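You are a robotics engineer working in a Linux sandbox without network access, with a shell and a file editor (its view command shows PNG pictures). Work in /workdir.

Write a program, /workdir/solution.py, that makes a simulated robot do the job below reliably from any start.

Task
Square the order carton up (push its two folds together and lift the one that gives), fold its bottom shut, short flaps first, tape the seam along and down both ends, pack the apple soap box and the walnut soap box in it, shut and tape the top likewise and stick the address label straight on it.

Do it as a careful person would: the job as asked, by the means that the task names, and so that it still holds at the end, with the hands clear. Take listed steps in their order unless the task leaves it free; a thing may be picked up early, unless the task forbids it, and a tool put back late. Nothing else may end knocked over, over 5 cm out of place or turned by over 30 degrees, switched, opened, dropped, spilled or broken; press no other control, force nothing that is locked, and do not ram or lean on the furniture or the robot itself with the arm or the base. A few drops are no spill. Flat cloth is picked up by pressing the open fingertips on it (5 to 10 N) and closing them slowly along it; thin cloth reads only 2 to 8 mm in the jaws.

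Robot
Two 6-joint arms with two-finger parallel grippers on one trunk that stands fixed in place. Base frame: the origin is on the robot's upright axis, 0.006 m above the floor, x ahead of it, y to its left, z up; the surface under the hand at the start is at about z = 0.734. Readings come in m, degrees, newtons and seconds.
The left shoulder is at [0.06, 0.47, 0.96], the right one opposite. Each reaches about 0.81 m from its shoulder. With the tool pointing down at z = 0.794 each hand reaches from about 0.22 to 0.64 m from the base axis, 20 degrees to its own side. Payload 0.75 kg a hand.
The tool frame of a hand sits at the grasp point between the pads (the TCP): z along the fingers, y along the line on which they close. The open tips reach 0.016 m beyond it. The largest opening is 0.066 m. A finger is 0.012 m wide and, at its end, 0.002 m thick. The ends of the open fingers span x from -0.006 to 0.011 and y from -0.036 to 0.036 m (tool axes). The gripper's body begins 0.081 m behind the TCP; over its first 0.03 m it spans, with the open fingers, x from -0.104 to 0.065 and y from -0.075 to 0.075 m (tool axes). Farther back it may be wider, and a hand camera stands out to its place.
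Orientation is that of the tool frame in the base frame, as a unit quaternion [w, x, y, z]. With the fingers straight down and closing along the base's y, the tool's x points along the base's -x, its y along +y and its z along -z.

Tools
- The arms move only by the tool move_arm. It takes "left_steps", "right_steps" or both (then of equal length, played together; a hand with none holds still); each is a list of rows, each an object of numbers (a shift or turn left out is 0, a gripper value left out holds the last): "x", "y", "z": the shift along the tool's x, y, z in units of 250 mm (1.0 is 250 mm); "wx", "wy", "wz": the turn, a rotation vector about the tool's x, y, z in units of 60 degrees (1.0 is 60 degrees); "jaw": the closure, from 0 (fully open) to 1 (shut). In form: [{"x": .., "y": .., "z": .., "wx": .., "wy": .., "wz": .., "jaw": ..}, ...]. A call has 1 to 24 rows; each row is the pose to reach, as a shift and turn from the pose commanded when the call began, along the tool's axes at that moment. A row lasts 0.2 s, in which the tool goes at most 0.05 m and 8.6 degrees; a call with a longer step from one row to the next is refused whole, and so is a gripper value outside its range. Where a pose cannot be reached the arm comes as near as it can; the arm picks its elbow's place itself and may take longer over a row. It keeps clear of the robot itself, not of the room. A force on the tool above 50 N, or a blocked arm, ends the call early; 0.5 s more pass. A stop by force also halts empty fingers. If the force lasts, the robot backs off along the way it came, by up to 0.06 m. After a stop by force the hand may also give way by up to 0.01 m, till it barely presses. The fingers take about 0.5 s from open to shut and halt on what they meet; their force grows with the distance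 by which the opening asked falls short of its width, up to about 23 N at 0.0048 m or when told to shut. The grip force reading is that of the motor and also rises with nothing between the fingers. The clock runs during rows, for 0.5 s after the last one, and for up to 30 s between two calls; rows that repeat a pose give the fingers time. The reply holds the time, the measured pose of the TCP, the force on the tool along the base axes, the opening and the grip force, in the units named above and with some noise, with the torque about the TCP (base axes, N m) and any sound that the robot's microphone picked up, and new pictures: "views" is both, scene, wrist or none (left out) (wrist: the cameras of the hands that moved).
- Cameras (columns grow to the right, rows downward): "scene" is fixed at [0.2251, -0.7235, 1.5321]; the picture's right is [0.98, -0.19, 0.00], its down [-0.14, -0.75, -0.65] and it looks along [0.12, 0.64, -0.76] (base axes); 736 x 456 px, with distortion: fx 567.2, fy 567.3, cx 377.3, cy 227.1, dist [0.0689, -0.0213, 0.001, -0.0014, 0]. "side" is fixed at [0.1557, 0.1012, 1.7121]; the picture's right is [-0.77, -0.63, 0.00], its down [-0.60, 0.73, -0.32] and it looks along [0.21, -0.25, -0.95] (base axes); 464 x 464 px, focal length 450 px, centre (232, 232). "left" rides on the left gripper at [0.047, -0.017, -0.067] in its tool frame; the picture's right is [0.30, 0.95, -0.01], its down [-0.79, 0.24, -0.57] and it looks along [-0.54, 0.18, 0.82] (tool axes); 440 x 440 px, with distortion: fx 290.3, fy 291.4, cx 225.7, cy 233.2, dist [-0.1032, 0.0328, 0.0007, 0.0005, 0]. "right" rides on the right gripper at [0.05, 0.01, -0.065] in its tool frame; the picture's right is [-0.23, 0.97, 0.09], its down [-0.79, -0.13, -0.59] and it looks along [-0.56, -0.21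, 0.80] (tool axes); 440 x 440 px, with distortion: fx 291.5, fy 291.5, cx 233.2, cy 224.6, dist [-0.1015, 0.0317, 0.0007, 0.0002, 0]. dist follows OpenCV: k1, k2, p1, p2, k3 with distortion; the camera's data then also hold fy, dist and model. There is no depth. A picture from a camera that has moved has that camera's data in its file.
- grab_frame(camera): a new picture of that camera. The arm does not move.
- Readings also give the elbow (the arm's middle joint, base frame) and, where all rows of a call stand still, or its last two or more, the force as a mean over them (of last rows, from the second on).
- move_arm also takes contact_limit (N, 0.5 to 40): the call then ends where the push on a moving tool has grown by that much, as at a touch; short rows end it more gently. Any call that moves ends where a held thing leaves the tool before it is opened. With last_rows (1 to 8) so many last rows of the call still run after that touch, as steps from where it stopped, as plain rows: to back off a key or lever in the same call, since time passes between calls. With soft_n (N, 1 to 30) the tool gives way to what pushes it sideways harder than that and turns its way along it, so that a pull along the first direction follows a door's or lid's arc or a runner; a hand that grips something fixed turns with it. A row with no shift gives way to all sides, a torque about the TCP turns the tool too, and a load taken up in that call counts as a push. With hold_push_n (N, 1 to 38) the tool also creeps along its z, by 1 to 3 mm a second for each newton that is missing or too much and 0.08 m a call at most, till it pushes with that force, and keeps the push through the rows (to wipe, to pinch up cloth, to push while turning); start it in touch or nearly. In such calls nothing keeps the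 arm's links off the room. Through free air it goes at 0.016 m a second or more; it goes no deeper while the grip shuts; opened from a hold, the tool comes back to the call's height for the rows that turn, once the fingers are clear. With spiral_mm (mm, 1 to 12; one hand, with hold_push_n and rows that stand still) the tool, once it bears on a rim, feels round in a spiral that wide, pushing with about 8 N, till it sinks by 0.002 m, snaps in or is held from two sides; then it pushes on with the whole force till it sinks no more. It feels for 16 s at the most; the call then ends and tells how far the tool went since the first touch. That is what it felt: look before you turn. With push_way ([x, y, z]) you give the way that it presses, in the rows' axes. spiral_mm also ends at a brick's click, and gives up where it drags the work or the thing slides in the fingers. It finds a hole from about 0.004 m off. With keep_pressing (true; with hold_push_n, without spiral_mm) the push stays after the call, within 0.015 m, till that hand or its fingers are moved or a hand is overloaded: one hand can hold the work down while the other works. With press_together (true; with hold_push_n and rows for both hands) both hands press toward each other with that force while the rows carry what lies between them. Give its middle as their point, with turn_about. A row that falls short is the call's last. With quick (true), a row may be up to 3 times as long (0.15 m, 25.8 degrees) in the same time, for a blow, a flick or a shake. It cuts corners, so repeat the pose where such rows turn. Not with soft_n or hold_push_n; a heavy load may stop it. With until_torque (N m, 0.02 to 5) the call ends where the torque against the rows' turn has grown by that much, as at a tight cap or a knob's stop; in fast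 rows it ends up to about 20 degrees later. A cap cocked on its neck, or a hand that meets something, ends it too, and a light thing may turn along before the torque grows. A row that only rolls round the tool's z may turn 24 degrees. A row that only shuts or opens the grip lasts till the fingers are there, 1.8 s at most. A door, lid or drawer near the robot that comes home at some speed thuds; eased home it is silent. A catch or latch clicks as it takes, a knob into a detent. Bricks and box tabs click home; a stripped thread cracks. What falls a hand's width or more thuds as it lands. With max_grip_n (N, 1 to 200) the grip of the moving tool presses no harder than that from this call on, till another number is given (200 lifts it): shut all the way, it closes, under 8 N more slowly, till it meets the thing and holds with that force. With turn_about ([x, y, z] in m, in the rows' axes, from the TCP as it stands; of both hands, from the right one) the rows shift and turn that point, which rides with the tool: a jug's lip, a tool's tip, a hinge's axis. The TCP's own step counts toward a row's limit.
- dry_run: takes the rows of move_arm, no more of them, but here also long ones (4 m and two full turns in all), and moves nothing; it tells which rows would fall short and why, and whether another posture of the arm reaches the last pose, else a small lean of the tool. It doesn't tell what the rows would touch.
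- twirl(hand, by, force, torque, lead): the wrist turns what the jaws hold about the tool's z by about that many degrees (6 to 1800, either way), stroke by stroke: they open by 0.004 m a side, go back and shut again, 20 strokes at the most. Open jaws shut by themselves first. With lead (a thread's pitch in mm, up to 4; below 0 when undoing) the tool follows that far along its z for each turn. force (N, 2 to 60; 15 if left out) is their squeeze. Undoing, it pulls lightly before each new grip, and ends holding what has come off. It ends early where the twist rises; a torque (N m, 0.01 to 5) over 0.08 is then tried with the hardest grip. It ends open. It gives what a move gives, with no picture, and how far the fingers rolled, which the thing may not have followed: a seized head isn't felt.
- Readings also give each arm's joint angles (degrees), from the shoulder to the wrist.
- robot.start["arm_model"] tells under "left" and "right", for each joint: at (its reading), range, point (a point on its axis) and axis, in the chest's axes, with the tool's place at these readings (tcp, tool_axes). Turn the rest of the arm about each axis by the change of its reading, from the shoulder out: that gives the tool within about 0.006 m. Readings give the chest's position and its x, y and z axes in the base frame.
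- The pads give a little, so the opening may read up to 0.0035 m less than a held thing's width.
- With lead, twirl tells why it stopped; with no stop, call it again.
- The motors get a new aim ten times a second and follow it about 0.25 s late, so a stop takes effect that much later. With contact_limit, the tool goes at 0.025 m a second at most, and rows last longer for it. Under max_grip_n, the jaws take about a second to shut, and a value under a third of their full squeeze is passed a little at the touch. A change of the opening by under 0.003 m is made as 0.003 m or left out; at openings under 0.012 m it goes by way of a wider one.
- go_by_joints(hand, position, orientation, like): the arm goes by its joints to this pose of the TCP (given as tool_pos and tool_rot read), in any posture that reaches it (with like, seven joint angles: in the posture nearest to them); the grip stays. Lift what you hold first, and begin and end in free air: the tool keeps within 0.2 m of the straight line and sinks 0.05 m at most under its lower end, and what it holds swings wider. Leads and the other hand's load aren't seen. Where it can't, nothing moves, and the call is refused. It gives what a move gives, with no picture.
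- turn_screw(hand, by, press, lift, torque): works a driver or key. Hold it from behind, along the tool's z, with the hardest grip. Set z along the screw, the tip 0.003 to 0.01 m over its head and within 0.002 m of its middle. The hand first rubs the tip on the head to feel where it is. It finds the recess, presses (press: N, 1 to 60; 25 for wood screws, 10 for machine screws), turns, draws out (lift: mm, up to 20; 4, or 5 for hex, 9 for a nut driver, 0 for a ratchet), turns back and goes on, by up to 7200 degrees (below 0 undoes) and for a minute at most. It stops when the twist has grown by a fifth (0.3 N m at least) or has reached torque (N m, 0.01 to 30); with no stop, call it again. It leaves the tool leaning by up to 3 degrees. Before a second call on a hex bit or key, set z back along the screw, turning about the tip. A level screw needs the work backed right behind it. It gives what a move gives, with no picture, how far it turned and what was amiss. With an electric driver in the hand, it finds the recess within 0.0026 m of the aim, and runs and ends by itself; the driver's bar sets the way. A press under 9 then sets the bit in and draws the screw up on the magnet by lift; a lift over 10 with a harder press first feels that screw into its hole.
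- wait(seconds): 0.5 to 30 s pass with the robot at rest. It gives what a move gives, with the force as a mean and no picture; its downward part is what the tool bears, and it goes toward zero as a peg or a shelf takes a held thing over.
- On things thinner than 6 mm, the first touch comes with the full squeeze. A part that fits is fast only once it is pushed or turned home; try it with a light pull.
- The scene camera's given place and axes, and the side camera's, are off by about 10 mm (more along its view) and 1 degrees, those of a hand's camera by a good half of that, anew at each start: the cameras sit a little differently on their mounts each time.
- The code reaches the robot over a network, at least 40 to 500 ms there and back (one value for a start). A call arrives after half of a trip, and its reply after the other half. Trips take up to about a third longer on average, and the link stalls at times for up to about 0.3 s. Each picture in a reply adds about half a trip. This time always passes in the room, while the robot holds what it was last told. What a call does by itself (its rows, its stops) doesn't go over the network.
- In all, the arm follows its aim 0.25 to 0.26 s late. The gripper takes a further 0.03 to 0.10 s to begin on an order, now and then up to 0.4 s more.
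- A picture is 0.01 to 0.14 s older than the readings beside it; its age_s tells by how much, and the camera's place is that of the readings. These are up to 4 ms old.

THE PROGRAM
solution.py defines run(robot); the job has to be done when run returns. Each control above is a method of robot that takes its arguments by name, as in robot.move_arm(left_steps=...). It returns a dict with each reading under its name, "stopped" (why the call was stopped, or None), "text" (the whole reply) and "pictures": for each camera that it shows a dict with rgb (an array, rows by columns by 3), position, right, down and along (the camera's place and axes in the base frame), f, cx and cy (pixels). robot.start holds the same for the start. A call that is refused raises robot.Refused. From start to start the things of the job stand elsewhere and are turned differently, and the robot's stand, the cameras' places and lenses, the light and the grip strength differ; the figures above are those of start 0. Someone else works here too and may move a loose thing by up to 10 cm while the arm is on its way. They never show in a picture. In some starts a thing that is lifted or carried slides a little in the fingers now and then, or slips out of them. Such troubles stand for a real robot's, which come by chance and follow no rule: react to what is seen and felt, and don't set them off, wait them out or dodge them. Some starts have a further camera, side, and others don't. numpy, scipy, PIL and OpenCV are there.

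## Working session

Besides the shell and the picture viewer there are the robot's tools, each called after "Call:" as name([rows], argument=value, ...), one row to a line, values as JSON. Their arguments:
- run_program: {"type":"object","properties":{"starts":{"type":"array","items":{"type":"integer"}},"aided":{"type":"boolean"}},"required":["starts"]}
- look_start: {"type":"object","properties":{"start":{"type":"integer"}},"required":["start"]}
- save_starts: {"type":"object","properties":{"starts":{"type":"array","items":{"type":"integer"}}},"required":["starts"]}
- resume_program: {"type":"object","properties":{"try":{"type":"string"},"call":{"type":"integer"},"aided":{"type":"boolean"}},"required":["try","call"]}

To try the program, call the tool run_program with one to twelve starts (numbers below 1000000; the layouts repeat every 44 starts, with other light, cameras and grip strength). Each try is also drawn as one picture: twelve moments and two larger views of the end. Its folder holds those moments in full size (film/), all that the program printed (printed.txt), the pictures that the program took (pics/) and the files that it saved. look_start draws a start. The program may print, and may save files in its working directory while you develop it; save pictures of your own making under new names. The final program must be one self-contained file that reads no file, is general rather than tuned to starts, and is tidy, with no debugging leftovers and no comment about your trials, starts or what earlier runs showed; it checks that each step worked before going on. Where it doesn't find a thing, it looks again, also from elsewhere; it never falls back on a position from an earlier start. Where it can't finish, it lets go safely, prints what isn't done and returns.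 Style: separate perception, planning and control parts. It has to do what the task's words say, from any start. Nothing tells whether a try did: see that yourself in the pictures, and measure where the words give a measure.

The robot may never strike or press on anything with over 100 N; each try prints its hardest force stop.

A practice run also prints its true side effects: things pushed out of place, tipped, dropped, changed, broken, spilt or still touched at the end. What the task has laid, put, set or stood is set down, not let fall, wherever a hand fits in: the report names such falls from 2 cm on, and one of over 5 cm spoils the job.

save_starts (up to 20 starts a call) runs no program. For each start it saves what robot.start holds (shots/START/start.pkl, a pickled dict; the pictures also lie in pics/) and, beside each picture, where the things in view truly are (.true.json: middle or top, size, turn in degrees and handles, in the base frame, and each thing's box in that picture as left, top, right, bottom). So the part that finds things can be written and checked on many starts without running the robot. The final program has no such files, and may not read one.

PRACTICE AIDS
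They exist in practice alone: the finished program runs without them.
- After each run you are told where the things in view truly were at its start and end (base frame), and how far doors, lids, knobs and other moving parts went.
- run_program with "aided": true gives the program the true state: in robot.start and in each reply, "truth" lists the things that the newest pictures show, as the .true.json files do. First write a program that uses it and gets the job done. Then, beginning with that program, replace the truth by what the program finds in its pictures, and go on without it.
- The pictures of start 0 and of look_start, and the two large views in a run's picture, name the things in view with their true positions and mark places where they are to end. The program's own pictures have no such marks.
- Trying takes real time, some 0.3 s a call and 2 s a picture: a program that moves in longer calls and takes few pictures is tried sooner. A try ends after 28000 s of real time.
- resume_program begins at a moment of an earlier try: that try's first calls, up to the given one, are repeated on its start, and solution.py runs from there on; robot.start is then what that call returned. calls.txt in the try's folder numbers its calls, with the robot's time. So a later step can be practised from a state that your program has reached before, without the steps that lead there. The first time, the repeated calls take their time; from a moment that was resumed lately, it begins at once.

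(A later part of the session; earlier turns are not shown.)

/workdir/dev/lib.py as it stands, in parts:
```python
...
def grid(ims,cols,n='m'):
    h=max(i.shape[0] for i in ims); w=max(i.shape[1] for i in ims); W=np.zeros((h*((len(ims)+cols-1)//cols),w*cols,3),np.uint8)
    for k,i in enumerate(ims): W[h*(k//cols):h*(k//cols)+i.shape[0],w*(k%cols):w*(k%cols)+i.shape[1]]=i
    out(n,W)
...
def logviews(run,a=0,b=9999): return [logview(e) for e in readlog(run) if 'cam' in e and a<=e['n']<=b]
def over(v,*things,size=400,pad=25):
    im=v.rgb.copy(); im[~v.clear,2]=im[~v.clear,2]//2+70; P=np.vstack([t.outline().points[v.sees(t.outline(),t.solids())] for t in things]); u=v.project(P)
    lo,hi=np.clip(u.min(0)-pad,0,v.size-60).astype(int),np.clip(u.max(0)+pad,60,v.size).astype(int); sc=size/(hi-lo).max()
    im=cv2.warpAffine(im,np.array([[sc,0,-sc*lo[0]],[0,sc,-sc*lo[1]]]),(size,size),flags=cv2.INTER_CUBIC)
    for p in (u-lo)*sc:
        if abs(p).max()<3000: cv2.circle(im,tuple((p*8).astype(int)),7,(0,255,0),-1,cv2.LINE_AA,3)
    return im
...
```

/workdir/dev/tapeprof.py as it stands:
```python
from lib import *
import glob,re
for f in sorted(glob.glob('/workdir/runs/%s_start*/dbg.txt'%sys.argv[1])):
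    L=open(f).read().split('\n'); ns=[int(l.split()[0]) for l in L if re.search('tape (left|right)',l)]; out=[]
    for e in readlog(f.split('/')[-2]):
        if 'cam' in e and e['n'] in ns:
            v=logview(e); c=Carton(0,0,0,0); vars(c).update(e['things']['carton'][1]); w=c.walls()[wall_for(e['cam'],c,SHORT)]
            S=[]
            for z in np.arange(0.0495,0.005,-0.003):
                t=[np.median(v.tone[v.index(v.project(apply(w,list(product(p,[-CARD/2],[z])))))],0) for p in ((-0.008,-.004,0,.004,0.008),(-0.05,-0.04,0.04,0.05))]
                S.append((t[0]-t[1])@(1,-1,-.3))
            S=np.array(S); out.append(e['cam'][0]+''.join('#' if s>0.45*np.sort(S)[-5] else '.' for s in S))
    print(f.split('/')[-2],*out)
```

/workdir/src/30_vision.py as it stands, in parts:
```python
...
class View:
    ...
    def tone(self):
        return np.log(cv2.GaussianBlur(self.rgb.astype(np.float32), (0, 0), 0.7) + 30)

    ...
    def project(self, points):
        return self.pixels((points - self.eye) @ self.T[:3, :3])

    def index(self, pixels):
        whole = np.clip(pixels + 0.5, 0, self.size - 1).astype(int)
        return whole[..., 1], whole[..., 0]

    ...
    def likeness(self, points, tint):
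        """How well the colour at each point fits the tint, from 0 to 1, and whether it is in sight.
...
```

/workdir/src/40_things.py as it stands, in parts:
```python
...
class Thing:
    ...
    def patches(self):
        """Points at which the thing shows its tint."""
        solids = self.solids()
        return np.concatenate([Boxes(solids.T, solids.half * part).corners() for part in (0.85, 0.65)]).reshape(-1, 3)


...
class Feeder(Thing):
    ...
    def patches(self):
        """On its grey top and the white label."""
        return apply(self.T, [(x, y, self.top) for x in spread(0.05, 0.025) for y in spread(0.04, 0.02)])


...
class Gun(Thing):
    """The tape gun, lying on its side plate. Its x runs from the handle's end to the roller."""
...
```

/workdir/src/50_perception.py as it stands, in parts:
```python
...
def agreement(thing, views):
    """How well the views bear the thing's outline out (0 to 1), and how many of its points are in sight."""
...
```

Call:
run_program(starts=[4023,104,109,119,84,85,86,87], aided=true)

```text
start 4023: the program ran to its end; ended at 1329 s after 719 calls; force stops 0; side effects: none; picture: runs/117_start4023/film.png
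truly, at the start (base frame, m): order carton middle [0.421, -0.115, 0.733], turned -71.0 degrees; apple soap box middle [0.374, 0.269, 0.746], turned -87.0 degrees; order carton inside top [0.379, -0.13, 0.81], turned -71.0 degrees; walnut soap box middle [0.372, 0.069, 0.746], turned -80.0 degrees; address label middle [0.484, 0.128, 0.806], turned -99.0 degrees; label feeder middle [0.509, 0.124, 0.769], turned -99.0 degrees; order carton front bottom flap middle [0.337, -0.145, 0.733], turned to 0.0 degrees (shut 90.0, open 0.0); order carton left bottom flap middle [0.329, -0.11, 0.739], turned to 0.0 degrees (shut 90.0, open 0.0); order carton back bottom flap middle [0.387, -0.286, 0.742], turned to 0.0 degrees (shut 90.0, open 0.0); order carton left wall middle [0.409, -0.082, 0.739], turned to 2.0 degrees (shut 90.0, open 0.0); order carton back wall middle [0.47, -0.257, 0.742], turned to 178.0 degrees (shut 90.0, open 0.0); order carton front top flap middle [0.504, -0.086, 0.733], turned to 0.0 degrees (shut 90.0, open 0.0); order carton left top flap middle [0.489, -0.054, 0.739], turned to 0.0 degrees (shut 90.0, open 0.0); order carton back top flap middle [0.554, -0.227, 0.742], turned to 0.0 degrees (shut 90.0, open 0.0)
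truly, at the end (base frame, m): order carton middle [0.456, -0.044, 0.784], turned -41.0 degrees; address label middle [0.403, -0.098, 0.836], turned -132.0 degrees
truly, parts that move: order carton front bottom flap turns from 90 (shut) to 0 (open) degrees: 0 at the start, 0 to 90.4 on the way, 90.1 at the end; order carton left bottom flap turns from 90 (shut) to 0 (open) degrees: 0 at the start, 0 to 156 on the way, 89.8 at the end; order carton back bottom flap turns from 90 (shut) to 0 (open) degrees: 0 at the start, 0 to 90.4 on the way, 90 at the end; order carton left wall turns from 90 (shut) to 0 (open) degrees: 2 at the start, 2 to 135 on the way, 87.5 at the end; order carton back wall turns from 90 (shut) to 0 (open) degrees: 178 at the start, 45 to 178 on the way, 92.5 at the end; order carton front top flap turns from 90 (shut) to 0 (open) degrees: 0 at the start, -0.8 to 90.4 on the way, 90.4 at the end; order carton left top flap turns from 90 (shut) to 0 (open) degrees: 0 at the start, 0 to 155.8 on the way, 92.5 at the end; order carton back top flap turns from 90 (shut) to 0 (open) degrees: 0 at the start, -0.8 to 90.4 on the way, 90.3 at the end
step 1 Trouble('no way to move the walnut')
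clock 1328 calls 719 cpu 132 MB 308

start 104: the program ran to its end; ended at 1236 s after 722 calls; force stops 0; side effects: none; picture: runs/117_start104/film.png
truly, at the start (base frame, m): order carton middle [0.352, -0.201, 0.735], turned -92.0 degrees; apple soap box middle [0.32, 0.165, 0.748], turned -146.0 degrees; order carton inside top [0.308, -0.2, 0.811], turned -92.0 degrees; walnut soap box middle [0.348, -0.006, 0.748], turned 31.0 degrees; address label middle [0.535, 0.058, 0.808], turned -100.0 degrees; order carton left wall middle [0.353, -0.166, 0.741], turned to 2.0 degrees (shut 90.0, open 0.0); order carton back wall middle [0.347, -0.351, 0.744], turned to 178.0 degrees (shut 90.0, open 0.0); order carton front bottom flap middle [0.263, -0.198, 0.735], turned to 0.0 degrees (shut 90.0, open 0.0); order carton left bottom flap middle [0.269, -0.163, 0.741], turned to 0.0 degrees (shut 90.0, open 0.0); order carton front top flap middle [0.441, -0.204, 0.735], turned to 0.0 degrees (shut 90.0, open 0.0); order carton left top flap middle [0.438, -0.169, 0.741], turned to 0.0 degrees (shut 90.0, open 0.0); order carton back bottom flap middle [0.258, -0.348, 0.744], turned to 0.0 degrees (shut 90.0, open 0.0); order carton back top flap middle [0.436, -0.354, 0.744], turned to 0.0 degrees (shut 90.0, open 0.0); order carton right wall middle [0.346, -0.386, 0.737], turned to 2.0 degrees (shut 90.0, open 0.0); order carton right bottom flap middle [0.261, -0.383, 0.737], turned to -0.0 degrees (shut 90.0, open 0.0); label feeder middle [0.561, 0.054, 0.77], turned -100.0 degrees
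truly, at the end (base frame, m): order carton middle [0.467, -0.038, 0.785], turned -39.0 degrees; address label middle [0.421, -0.095, 0.838], turned -129.0 degrees; red tape gun middle [0.376, -0.553, 0.762], turned 6.0 degrees
truly, parts that move: order carton left wall turns from 90 (shut) to 0 (open) degrees: 2 at the start, 2 to 135 on the way, 87.4 at the end; order carton back wall turns from 90 (shut) to 0 (open) degrees: 178 at the start, 45 to 178 on the way, 92.6 at the end; order carton front bottom flap turns from 90 (shut) to 0 (open) degrees: 0 at the start, 0 to 90.4 on the way, 90.1 at the end; order carton left bottom flap turns from 90 (shut) to 0 (open) degrees: 0 at the start, 0 to 155.4 on the way, 89.9 at the end; order carton front top flap turns from 90 (shut) to 0 (open) degrees: 0 at the start, -1.6 to 90.4 on the way, 90.4 at the end; order carton left top flap turns from 90 (shut) to 0 (open) degrees: 0 at the start, 0 to 155.8 on the way, 92.3 at the end; order carton back bottom flap turns from 90 (shut) to 0 (open) degrees: 0 at the start, 0 to 90.4 on the way, 90.1 at the end; order carton back top flap turns from 90 (shut) to 0 (open) degrees: 0 at the start, -1.1 to 90.4 on the way, 90.3 at the end
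clock 1236 calls 722 cpu 115 MB 309

start 109: the program ran to its end; ended at 1370 s after 719 calls; force stops 0; side effects: none; picture: runs/117_start109/film.png
truly, at the start (base frame, m): order carton middle [0.362, -0.169, 0.732], turned -95.0 degrees; apple soap box middle [0.376, 0.055, 0.745], turned 170.0 degrees; order carton inside top [0.317, -0.165, 0.809], turned -95.0 degrees; walnut soap box middle [0.313, 0.167, 0.745], turned -44.0 degrees; address label middle [0.587, 0.05, 0.806], turned -86.0 degrees; order carton left wall middle [0.364, -0.134, 0.739], turned to 2.0 degrees (shut 90.0, open 0.0); order carton back wall middle [0.349, -0.318, 0.741], turned to 178.0 degrees (shut 90.0, open 0.0); label feeder middle [0.613, 0.051, 0.768], turned -86.0 degrees; order carton left top flap middle [0.449, -0.141, 0.739], turned to 0.0 degrees (shut 90.0, open 0.0); order carton front top flap middle [0.45, -0.176, 0.732], turned to 0.0 degrees (shut 90.0, open 0.0); order carton left bottom flap middle [0.28, -0.127, 0.739], turned to 0.0 degrees (shut 90.0, open 0.0); order carton front bottom flap middle [0.273, -0.162, 0.732], turned to 0.0 degrees (shut 90.0, open 0.0); order carton back top flap middle [0.438, -0.326, 0.741], turned to 0.0 degrees (shut 90.0, open 0.0); order carton back bottom flap middle [0.261, -0.311, 0.741], turned to 0.0 degrees (shut 90.0, open 0.0); carton leaflet middle [0.722, -0.31, 0.863], turned -92.0 degrees
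truly, at the end (base frame, m): order carton middle [0.471, -0.043, 0.783], turned -41.0 degrees; address label middle [0.42, -0.1, 0.835], turned -132.0 degrees; red tape gun middle [0.389, -0.6, 0.759], turned -17.0 degrees
truly, parts that move: order carton left wall turns from 90 (shut) to 0 (open) degrees: 2 at the start, 2 to 135 on the way, 87.4 at the end; order carton back wall turns from 90 (shut) to 0 (open) degrees: 178 at the start, 45 to 178 on the way, 92.6 at the end; order carton left top flap turns from 90 (shut) to 0 (open) degrees: 0 at the start, 0 to 155.5 on the way, 92.9 at the end; order carton front top flap turns from 90 (shut) to 0 (open) degrees: 0 at the start, -0.9 to 90.4 on the way, 90.4 at the end; order carton left bottom flap turns from 90 (shut) to 0 (open) degrees: 0 at the start, 0 to 155.5 on the way, 89.9 at the end; order carton front bottom flap turns from 90 (shut) to 0 (open) degrees: 0 at the start, 0 to 90.4 on the way, 90.1 at the end; order carton back top flap turns from 90 (shut) to 0 (open) degrees: 0 at the start, -1.7 to 90.4 on the way, 90.4 at the end; order carton back bottom flap turns from 90 (shut) to 0 (open) degrees: 0 at the start, 0 to 90.4 on the way, 90 at the end
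clock 1370 calls 719 cpu 108 MB 310

start 119: the program ran to its end; ended at 1403 s after 726 calls; force stops 0; side effects: none; picture: runs/117_start119/film.png
truly, at the start (base frame, m): order carton middle [0.44, -0.243, 0.74], turned -76.0 degrees; apple soap box middle [0.512, -0.03, 0.753], turned -91.0 degrees; order carton inside top [0.397, -0.254, 0.817], turned -76.0 degrees; walnut soap box middle [0.416, 0.011, 0.753], turned 173.0 degrees; address label middle [0.504, 0.138, 0.814], turned -67.0 degrees; order carton back wall middle [0.478, -0.388, 0.749], turned to 178.0 degrees (shut 90.0, open 0.0); order carton back bottom flap middle [0.391, -0.41, 0.749], turned to 0.0 degrees (shut 90.0, open 0.0); order carton back top flap middle [0.564, -0.366, 0.749], turned to 0.0 degrees (shut 90.0, open 0.0); order carton front bottom flap middle [0.354, -0.265, 0.74], turned to 0.0 degrees (shut 90.0, open 0.0); label feeder middle [0.528, 0.148, 0.776], turned -67.0 degrees; order carton left wall middle [0.432, -0.209, 0.747], turned to 2.0 degrees (shut 90.0, open 0.0); order carton left bottom flap middle [0.349, -0.23, 0.747], turned to 0.0 degrees (shut 90.0, open 0.0); order carton front top flap middle [0.526, -0.221, 0.74], turned to 0.0 degrees (shut 90.0, open 0.0); order carton left top flap middle [0.514, -0.188, 0.747], turned to 0.0 degrees (shut 90.0, open 0.0); red tape gun middle [0.521, -0.608, 0.767], turned 51.0 degrees; carton leaflet middle [0.815, -0.232, 0.871], turned -80.0 degrees
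truly, at the end (base frame, m): order carton middle [0.466, -0.041, 0.791], turned -42.0 degrees; address label middle [0.412, -0.098, 0.843], turned -133.0 degrees; red tape gun middle [0.523, -0.606, 0.767], turned 50.0 degrees
truly, parts that move: order carton back wall turns from 90 (shut) to 0 (open) degrees: 178 at the start, 45 to 178 on the way, 92.5 at the end; order carton back bottom flap turns from 90 (shut) to 0 (open) degrees: 0 at the start, 0 to 90.4 on the way, 90.1 at the end; order carton back top flap turns from 90 (shut) to 0 (open) degrees: 0 at the start, -1.1 to 90.4 on the way, 90.4 at the end; order carton front bottom flap turns from 90 (shut) to 0 (open) degrees: 0 at the start, 0 to 90.4 on the way, 90.1 at the end; order carton left wall turns from 90 (shut) to 0 (open) degrees: 2 at the start, 2 to 135 on the way, 87.5 at the end; order carton left bottom flap turns from 90 (shut) to 0 (open) degrees: 0 at the start, 0 to 155.7 on the way, 89.9 at the end; order carton front top flap turns from 90 (shut) to 0 (open) degrees: 0 at the start, -1.6 to 90.4 on the way, 90.4 at the end; order carton left top flap turns from 90 (shut) to 0 (open) degrees: 0 at the start, 0 to 156.1 on the way, 92.9 at the end
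clock 1403 calls 726 cpu 125 MB 318

start 84: the program ran to its end; ended at 1525 s after 746 calls; force stops 0; side effects: none; picture: runs/117_start84/film.png
truly, at the start (base frame, m): order carton middle [0.44, -0.145, 0.74], turned -86.0 degrees; apple soap box middle [0.445, 0.239, 0.753], turned -30.0 degrees; order carton inside top [0.396, -0.148, 0.816], turned -86.0 degrees; walnut soap box middle [0.329, 0.029, 0.753], turned -58.0 degrees; address label middle [0.565, 0.135, 0.813], turned -74.0 degrees; order carton left bottom flap middle [0.353, -0.116, 0.746], turned to 0.0 degrees (shut 90.0, open 0.0); order carton front bottom flap middle [0.352, -0.152, 0.74], turned to 0.0 degrees (shut 90.0, open 0.0); order carton left wall middle [0.438, -0.11, 0.746], turned to 2.0 degrees (shut 90.0, open 0.0); order carton back bottom flap middle [0.363, -0.301, 0.749], turned to 0.0 degrees (shut 90.0, open 0.0); order carton back wall middle [0.452, -0.294, 0.749], turned to 178.0 degrees (shut 90.0, open 0.0); order carton right bottom flap middle [0.37, -0.336, 0.742], turned to -0.0 degrees (shut 90.0, open 0.0); order carton left top flap middle [0.522, -0.104, 0.746], turned to 0.0 degrees (shut 90.0, open 0.0); order carton right wall middle [0.455, -0.33, 0.742], turned to 2.0 degrees (shut 90.0, open 0.0); order carton front top flap middle [0.529, -0.138, 0.74], turned to 0.0 degrees (shut 90.0, open 0.0); order carton back top flap middle [0.54, -0.288, 0.749], turned to 0.0 degrees (shut 90.0, open 0.0); order carton right top flap middle [0.539, -0.323, 0.742], turned to -0.0 degrees (shut 90.0, open 0.0)
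truly, at the end (base frame, m): order carton middle [0.46, -0.05, 0.79], turned -39.0 degrees; address label middle [0.406, -0.106, 0.843], turned -129.0 degrees; red tape gun middle [0.412, -0.484, 0.767], turned -38.0 degrees
truly, parts that move: order carton left bottom flap turns from 90 (shut) to 0 (open) degrees: 0 at the start, 0 to 155.6 on the way, 89.8 at the end; order carton front bottom flap turns from 90 (shut) to 0 (open) degrees: 0 at the start, 0 to 90.4 on the way, 90.1 at the end; order carton left wall turns from 90 (shut) to 0 (open) degrees: 2 at the start, 2 to 135 on the way, 87.4 at the end; order carton back bottom flap turns from 90 (shut) to 0 (open) degrees: 0 at the start, 0 to 90.5 on the way, 90 at the end; order carton back wall turns from 90 (shut) to 0 (open) degrees: 178 at the start, 45 to 178 on the way, 92.6 at the end; order carton right bottom flap turns from 90 (shut) to 0 (open) degrees: -0 at the start, -0 to 156 on the way, 89.7 at the end; order carton left top flap turns from 90 (shut) to 0 (open) degrees: 0 at the start, 0 to 155.7 on the way, 93.3 at the end; order carton right wall turns from 90 (shut) to 0 (open) degrees: 2 at the start, 2 to 135 on the way, 87.4 at the end
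step 6 Trouble('no way to move the carton')
clock 1524 calls 746 cpu 139 MB 312

start 85: the program ran to its end; ended at 1397 s after 723 calls; force stops 0; side effects: none; picture: runs/117_start85/film.png
truly, at the start (base frame, m): order carton middle [0.358, -0.139, 0.737], turned -78.0 degrees; apple soap box middle [0.308, 0.104, 0.75], turned -136.0 degrees; order carton inside top [0.314, -0.148, 0.814], turned -78.0 degrees; walnut soap box middle [0.247, 0.213, 0.75], turned 41.0 degrees; address label middle [0.48, 0.109, 0.811], turned -81.0 degrees; order carton left wall middle [0.35, -0.104, 0.744], turned to 2.0 degrees (shut 90.0, open 0.0); order carton left bottom flap middle [0.267, -0.122, 0.744], turned to 0.0 degrees (shut 90.0, open 0.0); order carton front bottom flap middle [0.271, -0.157, 0.737], turned to 0.0 degrees (shut 90.0, open 0.0); order carton left top flap middle [0.433, -0.087, 0.744], turned to 0.0 degrees (shut 90.0, open 0.0); order carton front top flap middle [0.444, -0.12, 0.737], turned to 0.0 degrees (shut 90.0, open 0.0); label feeder middle [0.506, 0.114, 0.773], turned -81.0 degrees; order carton back wall middle [0.388, -0.285, 0.746], turned to 178.0 degrees (shut 90.0, open 0.0); order carton back bottom flap middle [0.301, -0.304, 0.746], turned to 0.0 degrees (shut 90.0, open 0.0); order carton back top flap middle [0.475, -0.267, 0.746], turned to 0.0 degrees (shut 90.0, open 0.0)
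truly, at the end (base frame, m): order carton middle [0.462, -0.042, 0.788], turned -39.0 degrees; address label middle [0.409, -0.098, 0.84], turned -128.0 degrees; red tape gun middle [0.452, -0.481, 0.764], turned 54.0 degrees
truly, parts that move: order carton left wall turns from 90 (shut) to 0 (open) degrees: 2 at the start, 2 to 135 on the way, 87.5 at the end; order carton left bottom flap turns from 90 (shut) to 0 (open) degrees: 0 at the start, 0 to 156 on the way, 89.9 at the end; order carton front bottom flap turns from 90 (shut) to 0 (open) degrees: 0 at the start, 0 to 90.5 on the way, 90.1 at the end; order carton left top flap turns from 90 (shut) to 0 (open) degrees: 0 at the start, 0 to 155.7 on the way, 92.6 at the end; order carton front top flap turns from 90 (shut) to 0 (open) degrees: 0 at the start, -0.6 to 90.4 on the way, 90.3 at the end; order carton back wall turns from 90 (shut) to 0 (open) degrees: 178 at the start, 45 to 178 on the way, 92.5 at the end; order carton back bottom flap turns from 90 (shut) to 0 (open) degrees: 0 at the start, 0 to 90.4 on the way, 90.1 at the end; order carton back top flap turns from 90 (shut) to 0 (open) degrees: 0 at the start, -0.6 to 90.5 on the way, 90.4 at the end
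clock 1396 calls 723 cpu 113 MB 316

start 86: the program ran to its end; ended at 2641 s after 1108 calls; force stops 0; side effects: none; picture: runs/117_start86/film.png
truly, at the start (base frame, m): order carton middle [0.485, -0.126, 0.732], turned -105.0 degrees; apple soap box middle [0.31, -0.003, 0.746], turned 72.0 degrees; order carton inside top [0.442, -0.115, 0.809], turned -105.0 degrees; walnut soap box middle [0.331, 0.144, 0.746], turned -160.0 degrees; address label middle [0.433, 0.126, 0.806], turned -86.0 degrees; label feeder middle [0.459, 0.127, 0.768], turned -86.0 degrees; order carton left bottom flap middle [0.412, -0.07, 0.739], turned to 0.0 degrees (shut 90.0, open 0.0); order carton back bottom flap middle [0.36, -0.248, 0.742], turned to 0.0 degrees (shut 90.0, open 0.0); order carton right bottom flap middle [0.355, -0.283, 0.735], turned to -0.0 degrees (shut 90.0, open 0.0); order carton back wall middle [0.446, -0.271, 0.742], turned to 178.0 degrees (shut 90.0, open 0.0); order carton front bottom flap middle [0.399, -0.103, 0.732], turned to 0.0 degrees (shut 90.0, open 0.0); order carton right wall middle [0.437, -0.305, 0.735], turned to 2.0 degrees (shut 90.0, open 0.0); order carton left wall middle [0.494, -0.092, 0.739], turned to 2.0 degrees (shut 90.0, open 0.0); order carton back top flap middle [0.532, -0.294, 0.742], turned to 0.0 degrees (shut 90.0, open 0.0); order carton right top flap middle [0.519, -0.327, 0.735], turned to -0.0 degrees (shut 90.0, open 0.0); order carton front top flap middle [0.571, -0.15, 0.732], turned to 0.0 degrees (shut 90.0, open 0.0)
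truly, at the end (base frame, m): order carton middle [0.468, -0.039, 0.783], turned -41.0 degrees; address label middle [0.416, -0.096, 0.835], turned -134.0 degrees; red tape gun middle [0.379, -0.568, 0.76], turned 41.0 degrees
truly, parts that move: order carton left bottom flap turns from 90 (shut) to 0 (open) degrees: 0 at the start, 0 to 156.2 on the way, 89.8 at the end; order carton back bottom flap turns from 90 (shut) to 0 (open) degrees: 0 at the start, 0 to 90.4 on the way, 90 at the end; order carton right bottom flap turns from 90 (shut) to 0 (open) degrees: -0 at the start, -0 to 156.1 on the way, 89.7 at the end; order carton back wall turns from 90 (shut) to 0 (open) degrees: 178 at the start, 45 to 178 on the way, 92.6 at the end; order carton front bottom flap turns from 90 (shut) to 0 (open) degrees: 0 at the start, 0 to 90.4 on the way, 90.1 at the end; order carton right wall turns from 90 (shut) to 0 (open) degrees: 2 at the start, 2 to 135 on the way, 87.4 at the end; order carton left wall turns from 90 (shut) to 0 (open) degrees: 2 at the start, 2 to 135 on the way, 87.4 at the end; order carton back top flap turns from 90 (shut) to 0 (open) degrees: 0 at the start, -0.4 to 90.5 on the way, 90.4 at the end
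step 0 Trouble('not to be found: gun')
step 0 Trouble('not to be found: gun')
step 0 Trouble('not to be found: gun')
step 0 Trouble('not to be found: gun')
step 0 Trouble('not to be found: gun')
clock 2641 calls 1108 cpu 341 MB 366

start 87: the program ran to its end; ended at 1436 s after 801 calls; force stops 0; side effects: none; picture: runs/117_start87/film.png
truly, at the start (base frame, m): order carton middle [0.414, -0.095, 0.744], turned -71.0 degrees; apple soap box middle [0.365, 0.184, 0.758], turned -36.0 degrees; order carton inside top [0.372, -0.11, 0.821], turned -71.0 degrees; walnut soap box middle [0.264, 0.117, 0.758], turned 37.0 degrees; address label middle [0.482, 0.218, 0.818], turned -60.0 degrees; order carton left bottom flap middle [0.322, -0.09, 0.751], turned to 0.0 degrees (shut 90.0, open 0.0); order carton front bottom flap middle [0.33, -0.124, 0.744], turned to 0.0 degrees (shut 90.0, open 0.0); order carton left wall middle [0.403, -0.062, 0.751], turned to 2.0 degrees (shut 90.0, open 0.0); order carton back bottom flap middle [0.38, -0.266, 0.754], turned to 0.0 degrees (shut 90.0, open 0.0); order carton left top flap middle [0.483, -0.034, 0.751], turned to 0.0 degrees (shut 90.0, open 0.0); order carton front top flap middle [0.498, -0.065, 0.744], turned to 0.0 degrees (shut 90.0, open 0.0); order carton back wall middle [0.464, -0.236, 0.754], turned to 178.0 degrees (shut 90.0, open 0.0); label feeder middle [0.505, 0.231, 0.78], turned -60.0 degrees; order carton right bottom flap middle [0.395, -0.298, 0.747], turned to -0.0 degrees (shut 90.0, open 0.0); order carton right wall middle [0.476, -0.27, 0.747], turned to 2.0 degrees (shut 90.0, open 0.0); order carton back top flap middle [0.548, -0.207, 0.754], turned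 to 0.0 degrees (shut 90.0, open 0.0)
truly, at the end (base frame, m): order carton middle [0.463, -0.038, 0.795], turned -40.0 degrees; address label middle [0.411, -0.094, 0.847], turned -131.0 degrees; red tape gun middle [0.513, -0.447, 0.772], turned 18.0 degrees; label feeder middle [0.505, 0.231, 0.78], turned -60.0 degrees
truly, parts that move: order carton left bottom flap turns from 90 (shut) to 0 (open) degrees: 0 at the start, 0 to 156.2 on the way, 89.9 at the end; order carton front bottom flap turns from 90 (shut) to 0 (open) degrees: 0 at the start, 0 to 90.5 on the way, 90.2 at the end; order carton left wall turns from 90 (shut) to 0 (open) degrees: 2 at the start, 2 to 133.7 on the way, 87.9 at the end; order carton back bottom flap turns from 90 (shut) to 0 (open) degrees: 0 at the start, 0 to 90.4 on the way, 90.2 at the end; order carton left top flap turns from 90 (shut) to 0 (open) degrees: 0 at the start, 0 to 155.7 on the way, 92.8 at the end; order carton front top flap turns from 90 (shut) to 0 (open) degrees: 0 at the start, -0.3 to 90.4 on the way, 90.4 at the end; order carton back wall turns from 90 (shut) to 0 (open) degrees: 178 at the start, 46.3 to 178 on the way, 92.1 at the end; order carton right bottom flap turns from 90 (shut) to 0 (open) degrees: -0 at the start, -0 to 155.7 on the way, 89.9 at the end
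step 5 Trouble('stopped in row 13 (right hand): the held thing left the tool; the commanded pose is now the
step 8 Trouble('stopped in row 8 (left hand): the held thing left the tool; the commanded pose is now the m
clock 1436 calls 801 cpu 132 MB 322
```

```bash
cd /workdir; (cd dev; python tapeprof.py 117); for f in runs/117_start*/dbg.txt; do echo $(echo $f | cut -d/ -f2) $(grep -B1 "roller [34]" $f | grep -v '^--' | sed 's/^[0-9]* [0-9]*s *//; s/rip,\? \?/r/g; s/snap,\? \?/s/g; s/roller//; s/behind//; s/pull 1.2//; s/!//'); done; grep -n "see gun" runs/117_start86/dbg.txt | cut -c1-330 | head -20; grep -B4 -A1 TROUBLE runs/117_start{4023,84}/dbg.txt | cut -d- -f2- | cut -c1-300
```

```text
117_start104 l############### r############### l############### r###############
117_start109 l############### r############### l############### r###############
117_start119 l.############## r############### l.############## r###############
117_start4023 l############### r############### l############### r###############
117_start84 l############### r############### l############### r###############
117_start85 l############### r############### l############### r###############
117_start86 l############### r############### l############### r###############
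117_start87 l############### r############### l############### r###############
117_start104 r 3 [141. -10. 1.] -0.002 rr 4 [125. -49. 2.] 0.005 4 [124. -50. 1.] 0.004 pull 1.705 rrr 3 [140. -9. 2.] -0.001 rr 4 [126. -40. 5.] 0.006 sr 4 [125. -43. 5.] 0.003 pull 1.762
117_start109 rrr 3 [142. -9. 1.] -0.001 rr 4 [128. -53. 4.] 0.001 rrrr 3 [141. -9. 1.] -0.001 rrsr 4 [126. -44. 4.] 0.002
117_start119 rrrr 3 [140. -13. 3.] -0.005 rr 4 [123. -53. 5.] 0.001 rrrr 3 [139. -13. 2.] -0.005 rrsr 4 [123. -45. 6.] 0.001
117_start4023 rrr 3 [140. -10. 2.] -0.002 rr 4 [124. -53. 2.] 0.001 rrr 3 [140. -8. 2.] -0.0 rrsr 4 [127. -42. 6.] 0.004
117_start84 r 3 [139. -14. 4.] -0.006 rr 4 [121. -53. 6.] 0.001 rrrr 3 [142. -11. 2.] -0.003 rrsr 4 [124. -42. 3.] 0.004
117_start85 rrr 3 [141. -11. 1.] -0.003 rr 4 [122. -49. 4.] 0.005 rrrr 3 [142. -8. 1.] 0.0 rr 4 [127. -42. 6.] 0.004
117_start86 rrrr 3 [142. -12. 1.] -0.004 rr 4 [130. -51. 4.] 0.003 rrrr 3 [143. -10. -1.] -0.002 rr 4 [130. -43. 1.] 0.003
117_start87 rrr 3 [138. -7. 1.] 0.001 rr 4 [128. -48. 5.] 0.006 4 [129. -51. 5.] 0.003 pull 1.764 r 3 [140. -8. 1.] 0.0 rrsr 4 [133. -42. 7.] 0.004
5:58 152s   see gun {'x': 0.458, 'y': -0.551, 'yaw': 10.4, 'table': 0.728} agr [(0.08, 68), (0.07, 166), (0.0, 0), (0.0, 0), (0.12, 139)] res 0.39 err [89. 18. -3.] -31.6
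8:68 181s   see gun {'x': 0.457, 'y': -0.551, 'yaw': 9.8, 'table': 0.728} agr [(0.09, 68), (0.07, 167), (0.0, 0), (0.0, 0), (0.11, 139), (0.0, 0), (0.0, 0), (0.08, 144)] res 0.31 err [88. 18. -3.] -32.2
9:78 207s   see gun {'x': 0.457, 'y': -0.551, 'yaw': 10.3, 'table': 0.728} agr [(0.08, 68), (0.07, 166), (0.0, 0), (0.0, 0), (0.12, 139), (0.0, 0), (0.0, 0), (0.09, 144), (0.0, 0), (0.0, 0), (0.1, 144)] res 0.30 err [88. 18. -3.] -31.7
16:131 355s   see gun {'x': 0.457, 'y': -0.55, 'yaw': 11.0, 'table': 0.731} agr [(0.05, 66), (0.08, 165), (0.0, 0), (0.0, 0), (0.12, 132)] res 0.45 err [88. 19. -0.] -31.0
19:141 386s   see gun {'x': 0.456, 'y': -0.551, 'yaw': 11.1, 'table': 0.731} agr [(0.05, 66), (0.07, 163), (0.0, 0), (0.0, 0), (0.11, 132), (0.0, 0), (0.0, 0), (0.11, 122)] res 0.36 err [87. 18. -0.] -30.9
20:151 416s   see gun {'x': 0.457, 'y': -0.55, 'yaw': 11.2, 'table': 0.731} agr [(0.05, 66), (0.07, 165), (0.0, 0), (0.0, 0), (0.12, 132), (0.0, 0), (0.0, 0), (0.11, 122), (0.0, 0), (0.0, 0), (0.09, 137)] res 0.34 err [88. 19. -0.] -30.8
28:207 577s   see gun {'x': 0.457, 'y': -0.551, 'yaw': 10.9, 'table': 0.73} agr [(0.05, 66), (0.08, 168), (0.0, 0), (0.0, 0), (0.1, 147)] res 0.42 err [88. 18. -1.] -31.1
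31:217 608s   see gun {'x': 0.457, 'y': -0.551, 'yaw': 11.0, 'table': 0.73} agr [(0.05, 66), (0.07, 168), (0.0, 0), (0.0, 0), (0.11, 147), (0.0, 0), (0.0, 0), (0.1, 180)] res 0.31 err [88. 18. -1.] -31.0
32:227 633s   see gun {'x': 0.457, 'y': -0.551, 'yaw': 10.5, 'table': 0.73} agr [(0.04, 66), (0.07, 168), (0.0, 0), (0.0, 0), (0.1, 147), (0.0, 0), (0.0, 0), (0.11, 180), (0.0, 0), (0.0, 0), (0.1, 144)] res 0.29 err [88. 18. -1.] -31.5
39:284 799s   see gun {'x': 0.46, 'y': -0.549, 'yaw': 10.0, 'table': 0.73} agr [(0.04, 67), (0.06, 170), (0.0, 0), (0.0, 0), (0.08, 144)] res 0.45 err [91. 20. -1.] -32.0
42:294 829s   see gun {'x': 0.457, 'y': -0.55, 'yaw': 10.7, 'table': 0.73} agr [(0.07, 66), (0.07, 167), (0.0, 0), (0.0, 0), (0.09, 144), (0.0, 0), (0.0, 0), (0.11, 127)] res 0.34 err [88. 19. -1.] -31.3
43:306 861s   see gun {'x': 0.46, 'y': -0.55, 'yaw': 9.9, 'table': 0.73} agr [(0.03, 67), (0.06, 170), (0.0, 0), (0.0, 0), (0.09, 144), (0.0, 0), (0.0, 0), (0.1, 127), (0.0, 0), (0.0, 0), (0.07, 144)] res 0.31 err [91. 19. -1.] -32.1
50:361 1011s   see gun {'x': 0.457, 'y': -0.55, 'yaw': 10.6, 'table': 0.73} agr [(0.04, 66), (0.08, 164), (0.0, 0), (0.0, 0), (0.1, 138)] res 0.41 err [88. 19. -1.] -31.4
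53:373 1046s   see gun {'x': 0.456, 'y': -0.55, 'yaw': 10.2, 'table': 0.73} agr [(0.04, 65), (0.08, 166), (0.0, 0), (0.0, 0), (0.11, 138), (0.0, 0), (0.0, 0), (0.11, 132)] res 0.34 err [87. 19. -1.] -31.8
54:383 1072s   see gun {'x': 0.456, 'y': -0.55, 'yaw': 10.4, 'table': 0.73} agr [(0.05, 65), (0.08, 164), (0.0, 0), (0.0, 0), (0.11, 138), (0.0, 0), (0.0, 0), (0.1, 132), (0.0, 0), (0.0, 0), (0.12, 147)] res 0.26 err [87. 19. -1.] -31.6
61:440 1236s   see gun {'x': 0.64, 'y': -0.657, 'yaw': 87.7, 'table': 0.73} agr [(0.13, 51), (0.12, 151), (0.0, 0), (0.0, 0), (0.14, 173)] res 1.00 err [271. -88.  -1.] 45.7
64:451 1271s   see gun {'x': 0.365, 'y': -0.57, 'yaw': 44.6, 'table': 0.73} agr [(0.57, 31), (0.71, 112), (0.0, 0), (0.0, 0), (0.59, 147), (0.0, 0), (0.0, 0), (0.63, 147)] res 0.73 err [-4. -1. -1.] 2.6
166:697 1763s   see gun {'x': 0.364, 'y': -0.568, 'yaw': 43.5, 'table': 0.73} agr [(0.8, 30), (0.78, 105), (0.71, 110)] res 0.93 err [-5.  1. -1.] 1.5
183:761 1914s   see gun {'x': 0.369, 'y': -0.57, 'yaw': 43.4, 'table': 0.73, 'cost': 0.0} agr [(0.89, 31), (0.77, 116)] res 1.00 err [-5.  1. -1.] 0.4
271:980 2337s   see gun {'x': 0.368, 'y': -0.57, 'yaw': 43.1, 'table': 0.73, 'cost': 0.0} agr [(0.81, 30), (0.78, 108), (0.81, 112)] res 0.94 err [-6.  1. -1.] 0.1
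75 167s   see walnut {'x': 0.37, 'y': 0.082, 'yaw': -85.7, 'table': 0.73} agr [(0.4, 24), (0.37, 13), (0.01, 36)] res 0.34 err [  3. -67.  -1.] -6.7
75 167s   see walnut {'x': 0.362, 'y': 0.14, 'yaw': -79.3, 'table': 0.73} agr [(0.3, 43), (0.57, 54), (0.0, 11)] res 0.49 err [-5. -9. -1.] -0.3
81 178s   see walnut {'x': 0.365, 'y': 0.148, 'yaw': -79.6, 'table': 0.73} agr [(0.86, 53), (0.71, 96), (0.73, 68)] res 0.80 err [-2. -1. -1.] -0.6
81 178s WHY move the walnut [('l finger-feeder p0', 1)]
runs/117_start4023/dbg.txt:81 178s TROUBLE Trouble('no way to move the walnut') ['make_room', 'tidy', 'shift', 'reach', 'choose', 'choose']
83 178s   >>   ('order ca', [0.421, -0.115, 0.733], -71.0, 0)
-
372 772s ===== 6 turn the carton over
372 772s move the carton {'styles': {'left': (22, np.int64(0), -1), 'right': (22, np.int64(0), -1)}, 'along': 0} 1.074
378 785s   see carton {'x': 0.422, 'y': -0.094, 'yaw': 144.2, 'table': 0.739, 'corner': 88.4, 'flap0': 90.0, 'flap1': 90.0, 'flap2': 90.0, 'flap3': 90.0, 'strips': 1.0} agr [(0.66, 152), (0.8, 81), (0.54, 54), (0.47, 58)] res 0.58 err [-4.  1.  1.] 0.2
378 785s WHY move the carton [('r reach p0', 1)]
runs/117_start84/dbg.txt:378 785s TROUBLE Trouble('no way to move the carton') ['turn_over', 'bring', 'shift', 'reach', 'choose', 'choose']
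380 785s   >>  Kbf=90 fbf=90 lbf=93 lw=88 rbf=94 ('order ca', [0.379, -0.157, 0.864], -36.0, 90)
```

```bash
cd /workdir && sed -n 1,95p src/50_perception.py; grep -n "def likeness" -B2 -A 14 src/30_vision.py; dev/p.sh <<'EOF'
V=logviews('117_start86',46,58); print([(v.n,v.name) for v in V])
g=Gun(0.365,-0.57,44.6,0.73)
grid([over(v,g,size=400) for v in V if agreement(g,[v])[1]>0],3)
for v in V:
    if agreement(g,[v])[1]>0: print(v.name,v.tone[v.index(v.project(g.patches()))][::3].round(2).tolist(),v.likeness(g.patches(),g.tint))
EOF
```

```text
# ======================================================================================
# Perception: finding things, and calibrating arms and cameras on them
# ======================================================================================

CHANCE = 0.35  # the support that an outline gets from edges that have nothing to do with it


def spread(half, step):
    count = int(half / step + 0.5)
    return np.arange(-count, count + 1) * step


def agreement(thing, views):
    """How well the views bear the thing's outline out (0 to 1), and how many of its points are in sight."""
    outline, solids, support, count = thing.outline(), thing.solids(), 0.0, 0
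    for view in views:
        reach = max(2.0, 0.0016 * view.focal[0] / np.linalg.norm(outline.points.mean(0) - view.eye))
        borne, clear = view.support(*view.normals(outline[view.sees(outline, solids)]), reach)
        support, count = support + borne.sum(), count + clear.sum()
    return support / max(count, 1), count


def evidence(thing, views):
    share, count = agreement(thing, views)
    return (share - 0.2) * count


def resemblance(thing, views):
    """How much of the thing shows its tint in the views, from 0 to 1."""
    alike, clear = np.sum([view.likeness(thing.patches(), thing.tint) for view in views], (0, 2))
    return alike / max(clear, 1)


def scan(variants, views, half, step, keep=4):
    """Slide each variant of a thing over the table, half (x, y) to either side; gives the best distinct finds."""
    everywhere = np.stack(np.meshgrid(spread(half[0], step), spread(half[1], step), [0.0]), -1).reshape(-1, 1, 3)
    finds = []
    for thing in variants:
        outline, solids, patches = thing.outline(), thing.solids(), thing.patches()
        colour = 0
        for view in views:
            alike, clear = view.likeness(patches[::len(patches) // 40 + 1] + everywhere, thing.tint)
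            colour = colour + (alike - CHANCE * clear).mean(1)
        likely = np.argsort(-colour)[:400]
        shifts, score = everywhere[likely], 0.6 * colour[likely]
        for view in views:
            shown = outline[view.sees(outline, solids)]
            shown = shown[::len(shown.points) // 130 + 1]
            points = (shown.points + shifts).astype(np.float32)
            at = view.project(points)
            normals = (view.project(points + 1e-3 * shown.along) - at)[..., ::-1] * [-1, 1]
            support, clear = view.support(at, normals, 1.5 + step * view.focal[0] / np.linalg.norm(view.eye - thing.place))
            score += (support - CHANCE * clear).sum(1) / max(len(shown.points), 1)
        for _ in range(keep):
            shift = shifts[score.argmax(), 0]
            finds.append((score.max(), thing.moved(shift)))
            score[np.linalg.norm(shifts[:, 0] - shift, axis=1) < 1.5 * step] = -9
    best = []
    for _, thing in sorted(finds, key=lambda find: -find[0]):
        if len(best) < keep and all(apart(thing, other) > 1.3 * step for other in best):
            best.append(thing)
    return best


def apart(thing, other):
    """How far two states of a thing are from each other, at the most."""
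    return np.linalg.norm(thing.solids().corners() - other.solids().corners(), axis=-1).max()


def refine(thing, views, reaches=(5, 3, 2, 1.3, 1), **doubts):
    """Fit the thing's place, and further values that are named with their doubt, to the views."""
    doubts = {"x": 0.01, "y": 0.01, "yaw": 5, **doubts}
    cameras = [view.T for view in views]

    def moved(x):
        return thing.changed(**{name: getattr(thing, name) + doubt * step for (name, doubt), step in zip(doubts.items(), x)})

    return moved(settle(lambda x: (moved(x).outline(), moved(x).solids(), cameras), np.zeros(len(doubts)), views, reaches))


def locate(variants, views, half, step, keep=4, **doubts):
    """The best fit, starting from what a scan finds and from the middle variant, which is preferred a little."""
    def merit(thing):
        return evidence(thing, views) * (0.2 + resemblance(thing, views)) * (1.1 if apart(thing, expected) < 0.005 else 1)

    expected = variants[len(variants) // 2]
    return max((refine(thing, views, **doubts) for thing in [expected, *scan(variants, views, half, step, keep)]), key=merit)


def turned(thing, half, step):
    return [thing.changed(yaw=thing.yaw + by) for by in spread(half, step)]


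149-        return np.maximum(1 - off * off, 0).mean(0) * clear, clear
150-
151:    def likeness(self, points, tint):
152-        """How well the colour at each point fits the tint, from 0 to 1, and whether it is in sight.
153-
154-        A tint gives ranges for log(green / red), log(blue / green) and log(green).
155-        """
156-        if tint not in self._tints:
157-            red, green, blue = np.log(cv2.GaussianBlur(self.rgb.astype(np.float32), (0, 0), 1) + 15).transpose(2, 0, 1)
158-            beyond = [np.maximum(low - value, value - high) for value, (low, high) in zip((green - red, blue - green, green), tint)]
159-            self._tints[tint] = np.clip(0.8 - np.max(beyond, 0) / 0.12, 0, 1).astype(np.float16)
160-        at = self.index(self.project(points))
161-        return self._tints[tint][at] * self.clear[at], self.clear[at]
162-
163-    def sample(self, image, at):
164-        values = cv2.remap(image, np.clip(at, -9, 9999).reshape(len(at), -1, 2).astype(np.float32), None, cv2.INTER_LINEAR)
165-        return values.reshape(at.shape[:-1] + image.shape[2:])
[(46, 'scene'), (47, 'side'), (49, 'left'), (51, 'left'), (56, 'right')]
scene [[5.21999979019165, 4.920000076293945, 4.179999828338623], [5.260000228881836, 4.539999961853027, 4.190000057220459], [5.239999771118164, 4.510000228881836, 4.159999847412109], [5.25, 4.53000020980835, 4.179999828338623], [5.230000019073486, 4.510000228881836, 4.139999866485596], [5.230000019073486, 4.489999771118164, 4.130000114440918]] (array([0., 0., 0., 0., 0., 0., 0., 0., 0., 0., 0., 0., 0., 0., 0., 0.], dtype=float16), array([False, False, False, False, False, False, False, False, False, False, False, False, False, False, False, False]))
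side [[4.96999979019165, 4.849999904632568, 4.75], [4.940000057220459, 4.809999942779541, 4.690000057220459], [4.769999980926514, 4.400000095367432, 4.159999847412109], [5.449999809265137, 4.53000020980835, 4.110000133514404], [5.429999828338623, 4.510000228881836, 4.110000133514404], [5.440000057220459, 4.519999980926514, 4.110000133514404]] (array([0., 0., 0., 0., 0., 0., 0., 0., 1., 1., 1., 1., 1., 1., 1., 1.], dtype=float16), array([False, False, False, False, False, False, False, False,  True,  True,  True,  True,  True,  True,  True,  True]))
right [[5.179999828338623, 4.420000076293945, 4.21999979019165], [5.309999942779541, 4.639999866485596, 4.460000038146973], [5.320000171661377, 4.659999847412109, 4.460000038146973], [5.460000038146973, 5.110000133514404, 5.0], [5.409999847412109, 4.96999979019165, 4.849999904632568], [5.380000114440918, 4.940000057220459, 4.820000171661377]] (array([1., 1., 1., 1., 1., 1., 1., 1., 0., 0., 0., 0., 0., 0., 0., 0.], dtype=float16), array([ True,  True,  True,  True,  True,  True,  True,  True,  True,  True,  True,  True,  True,  True,  True,  True]))
```

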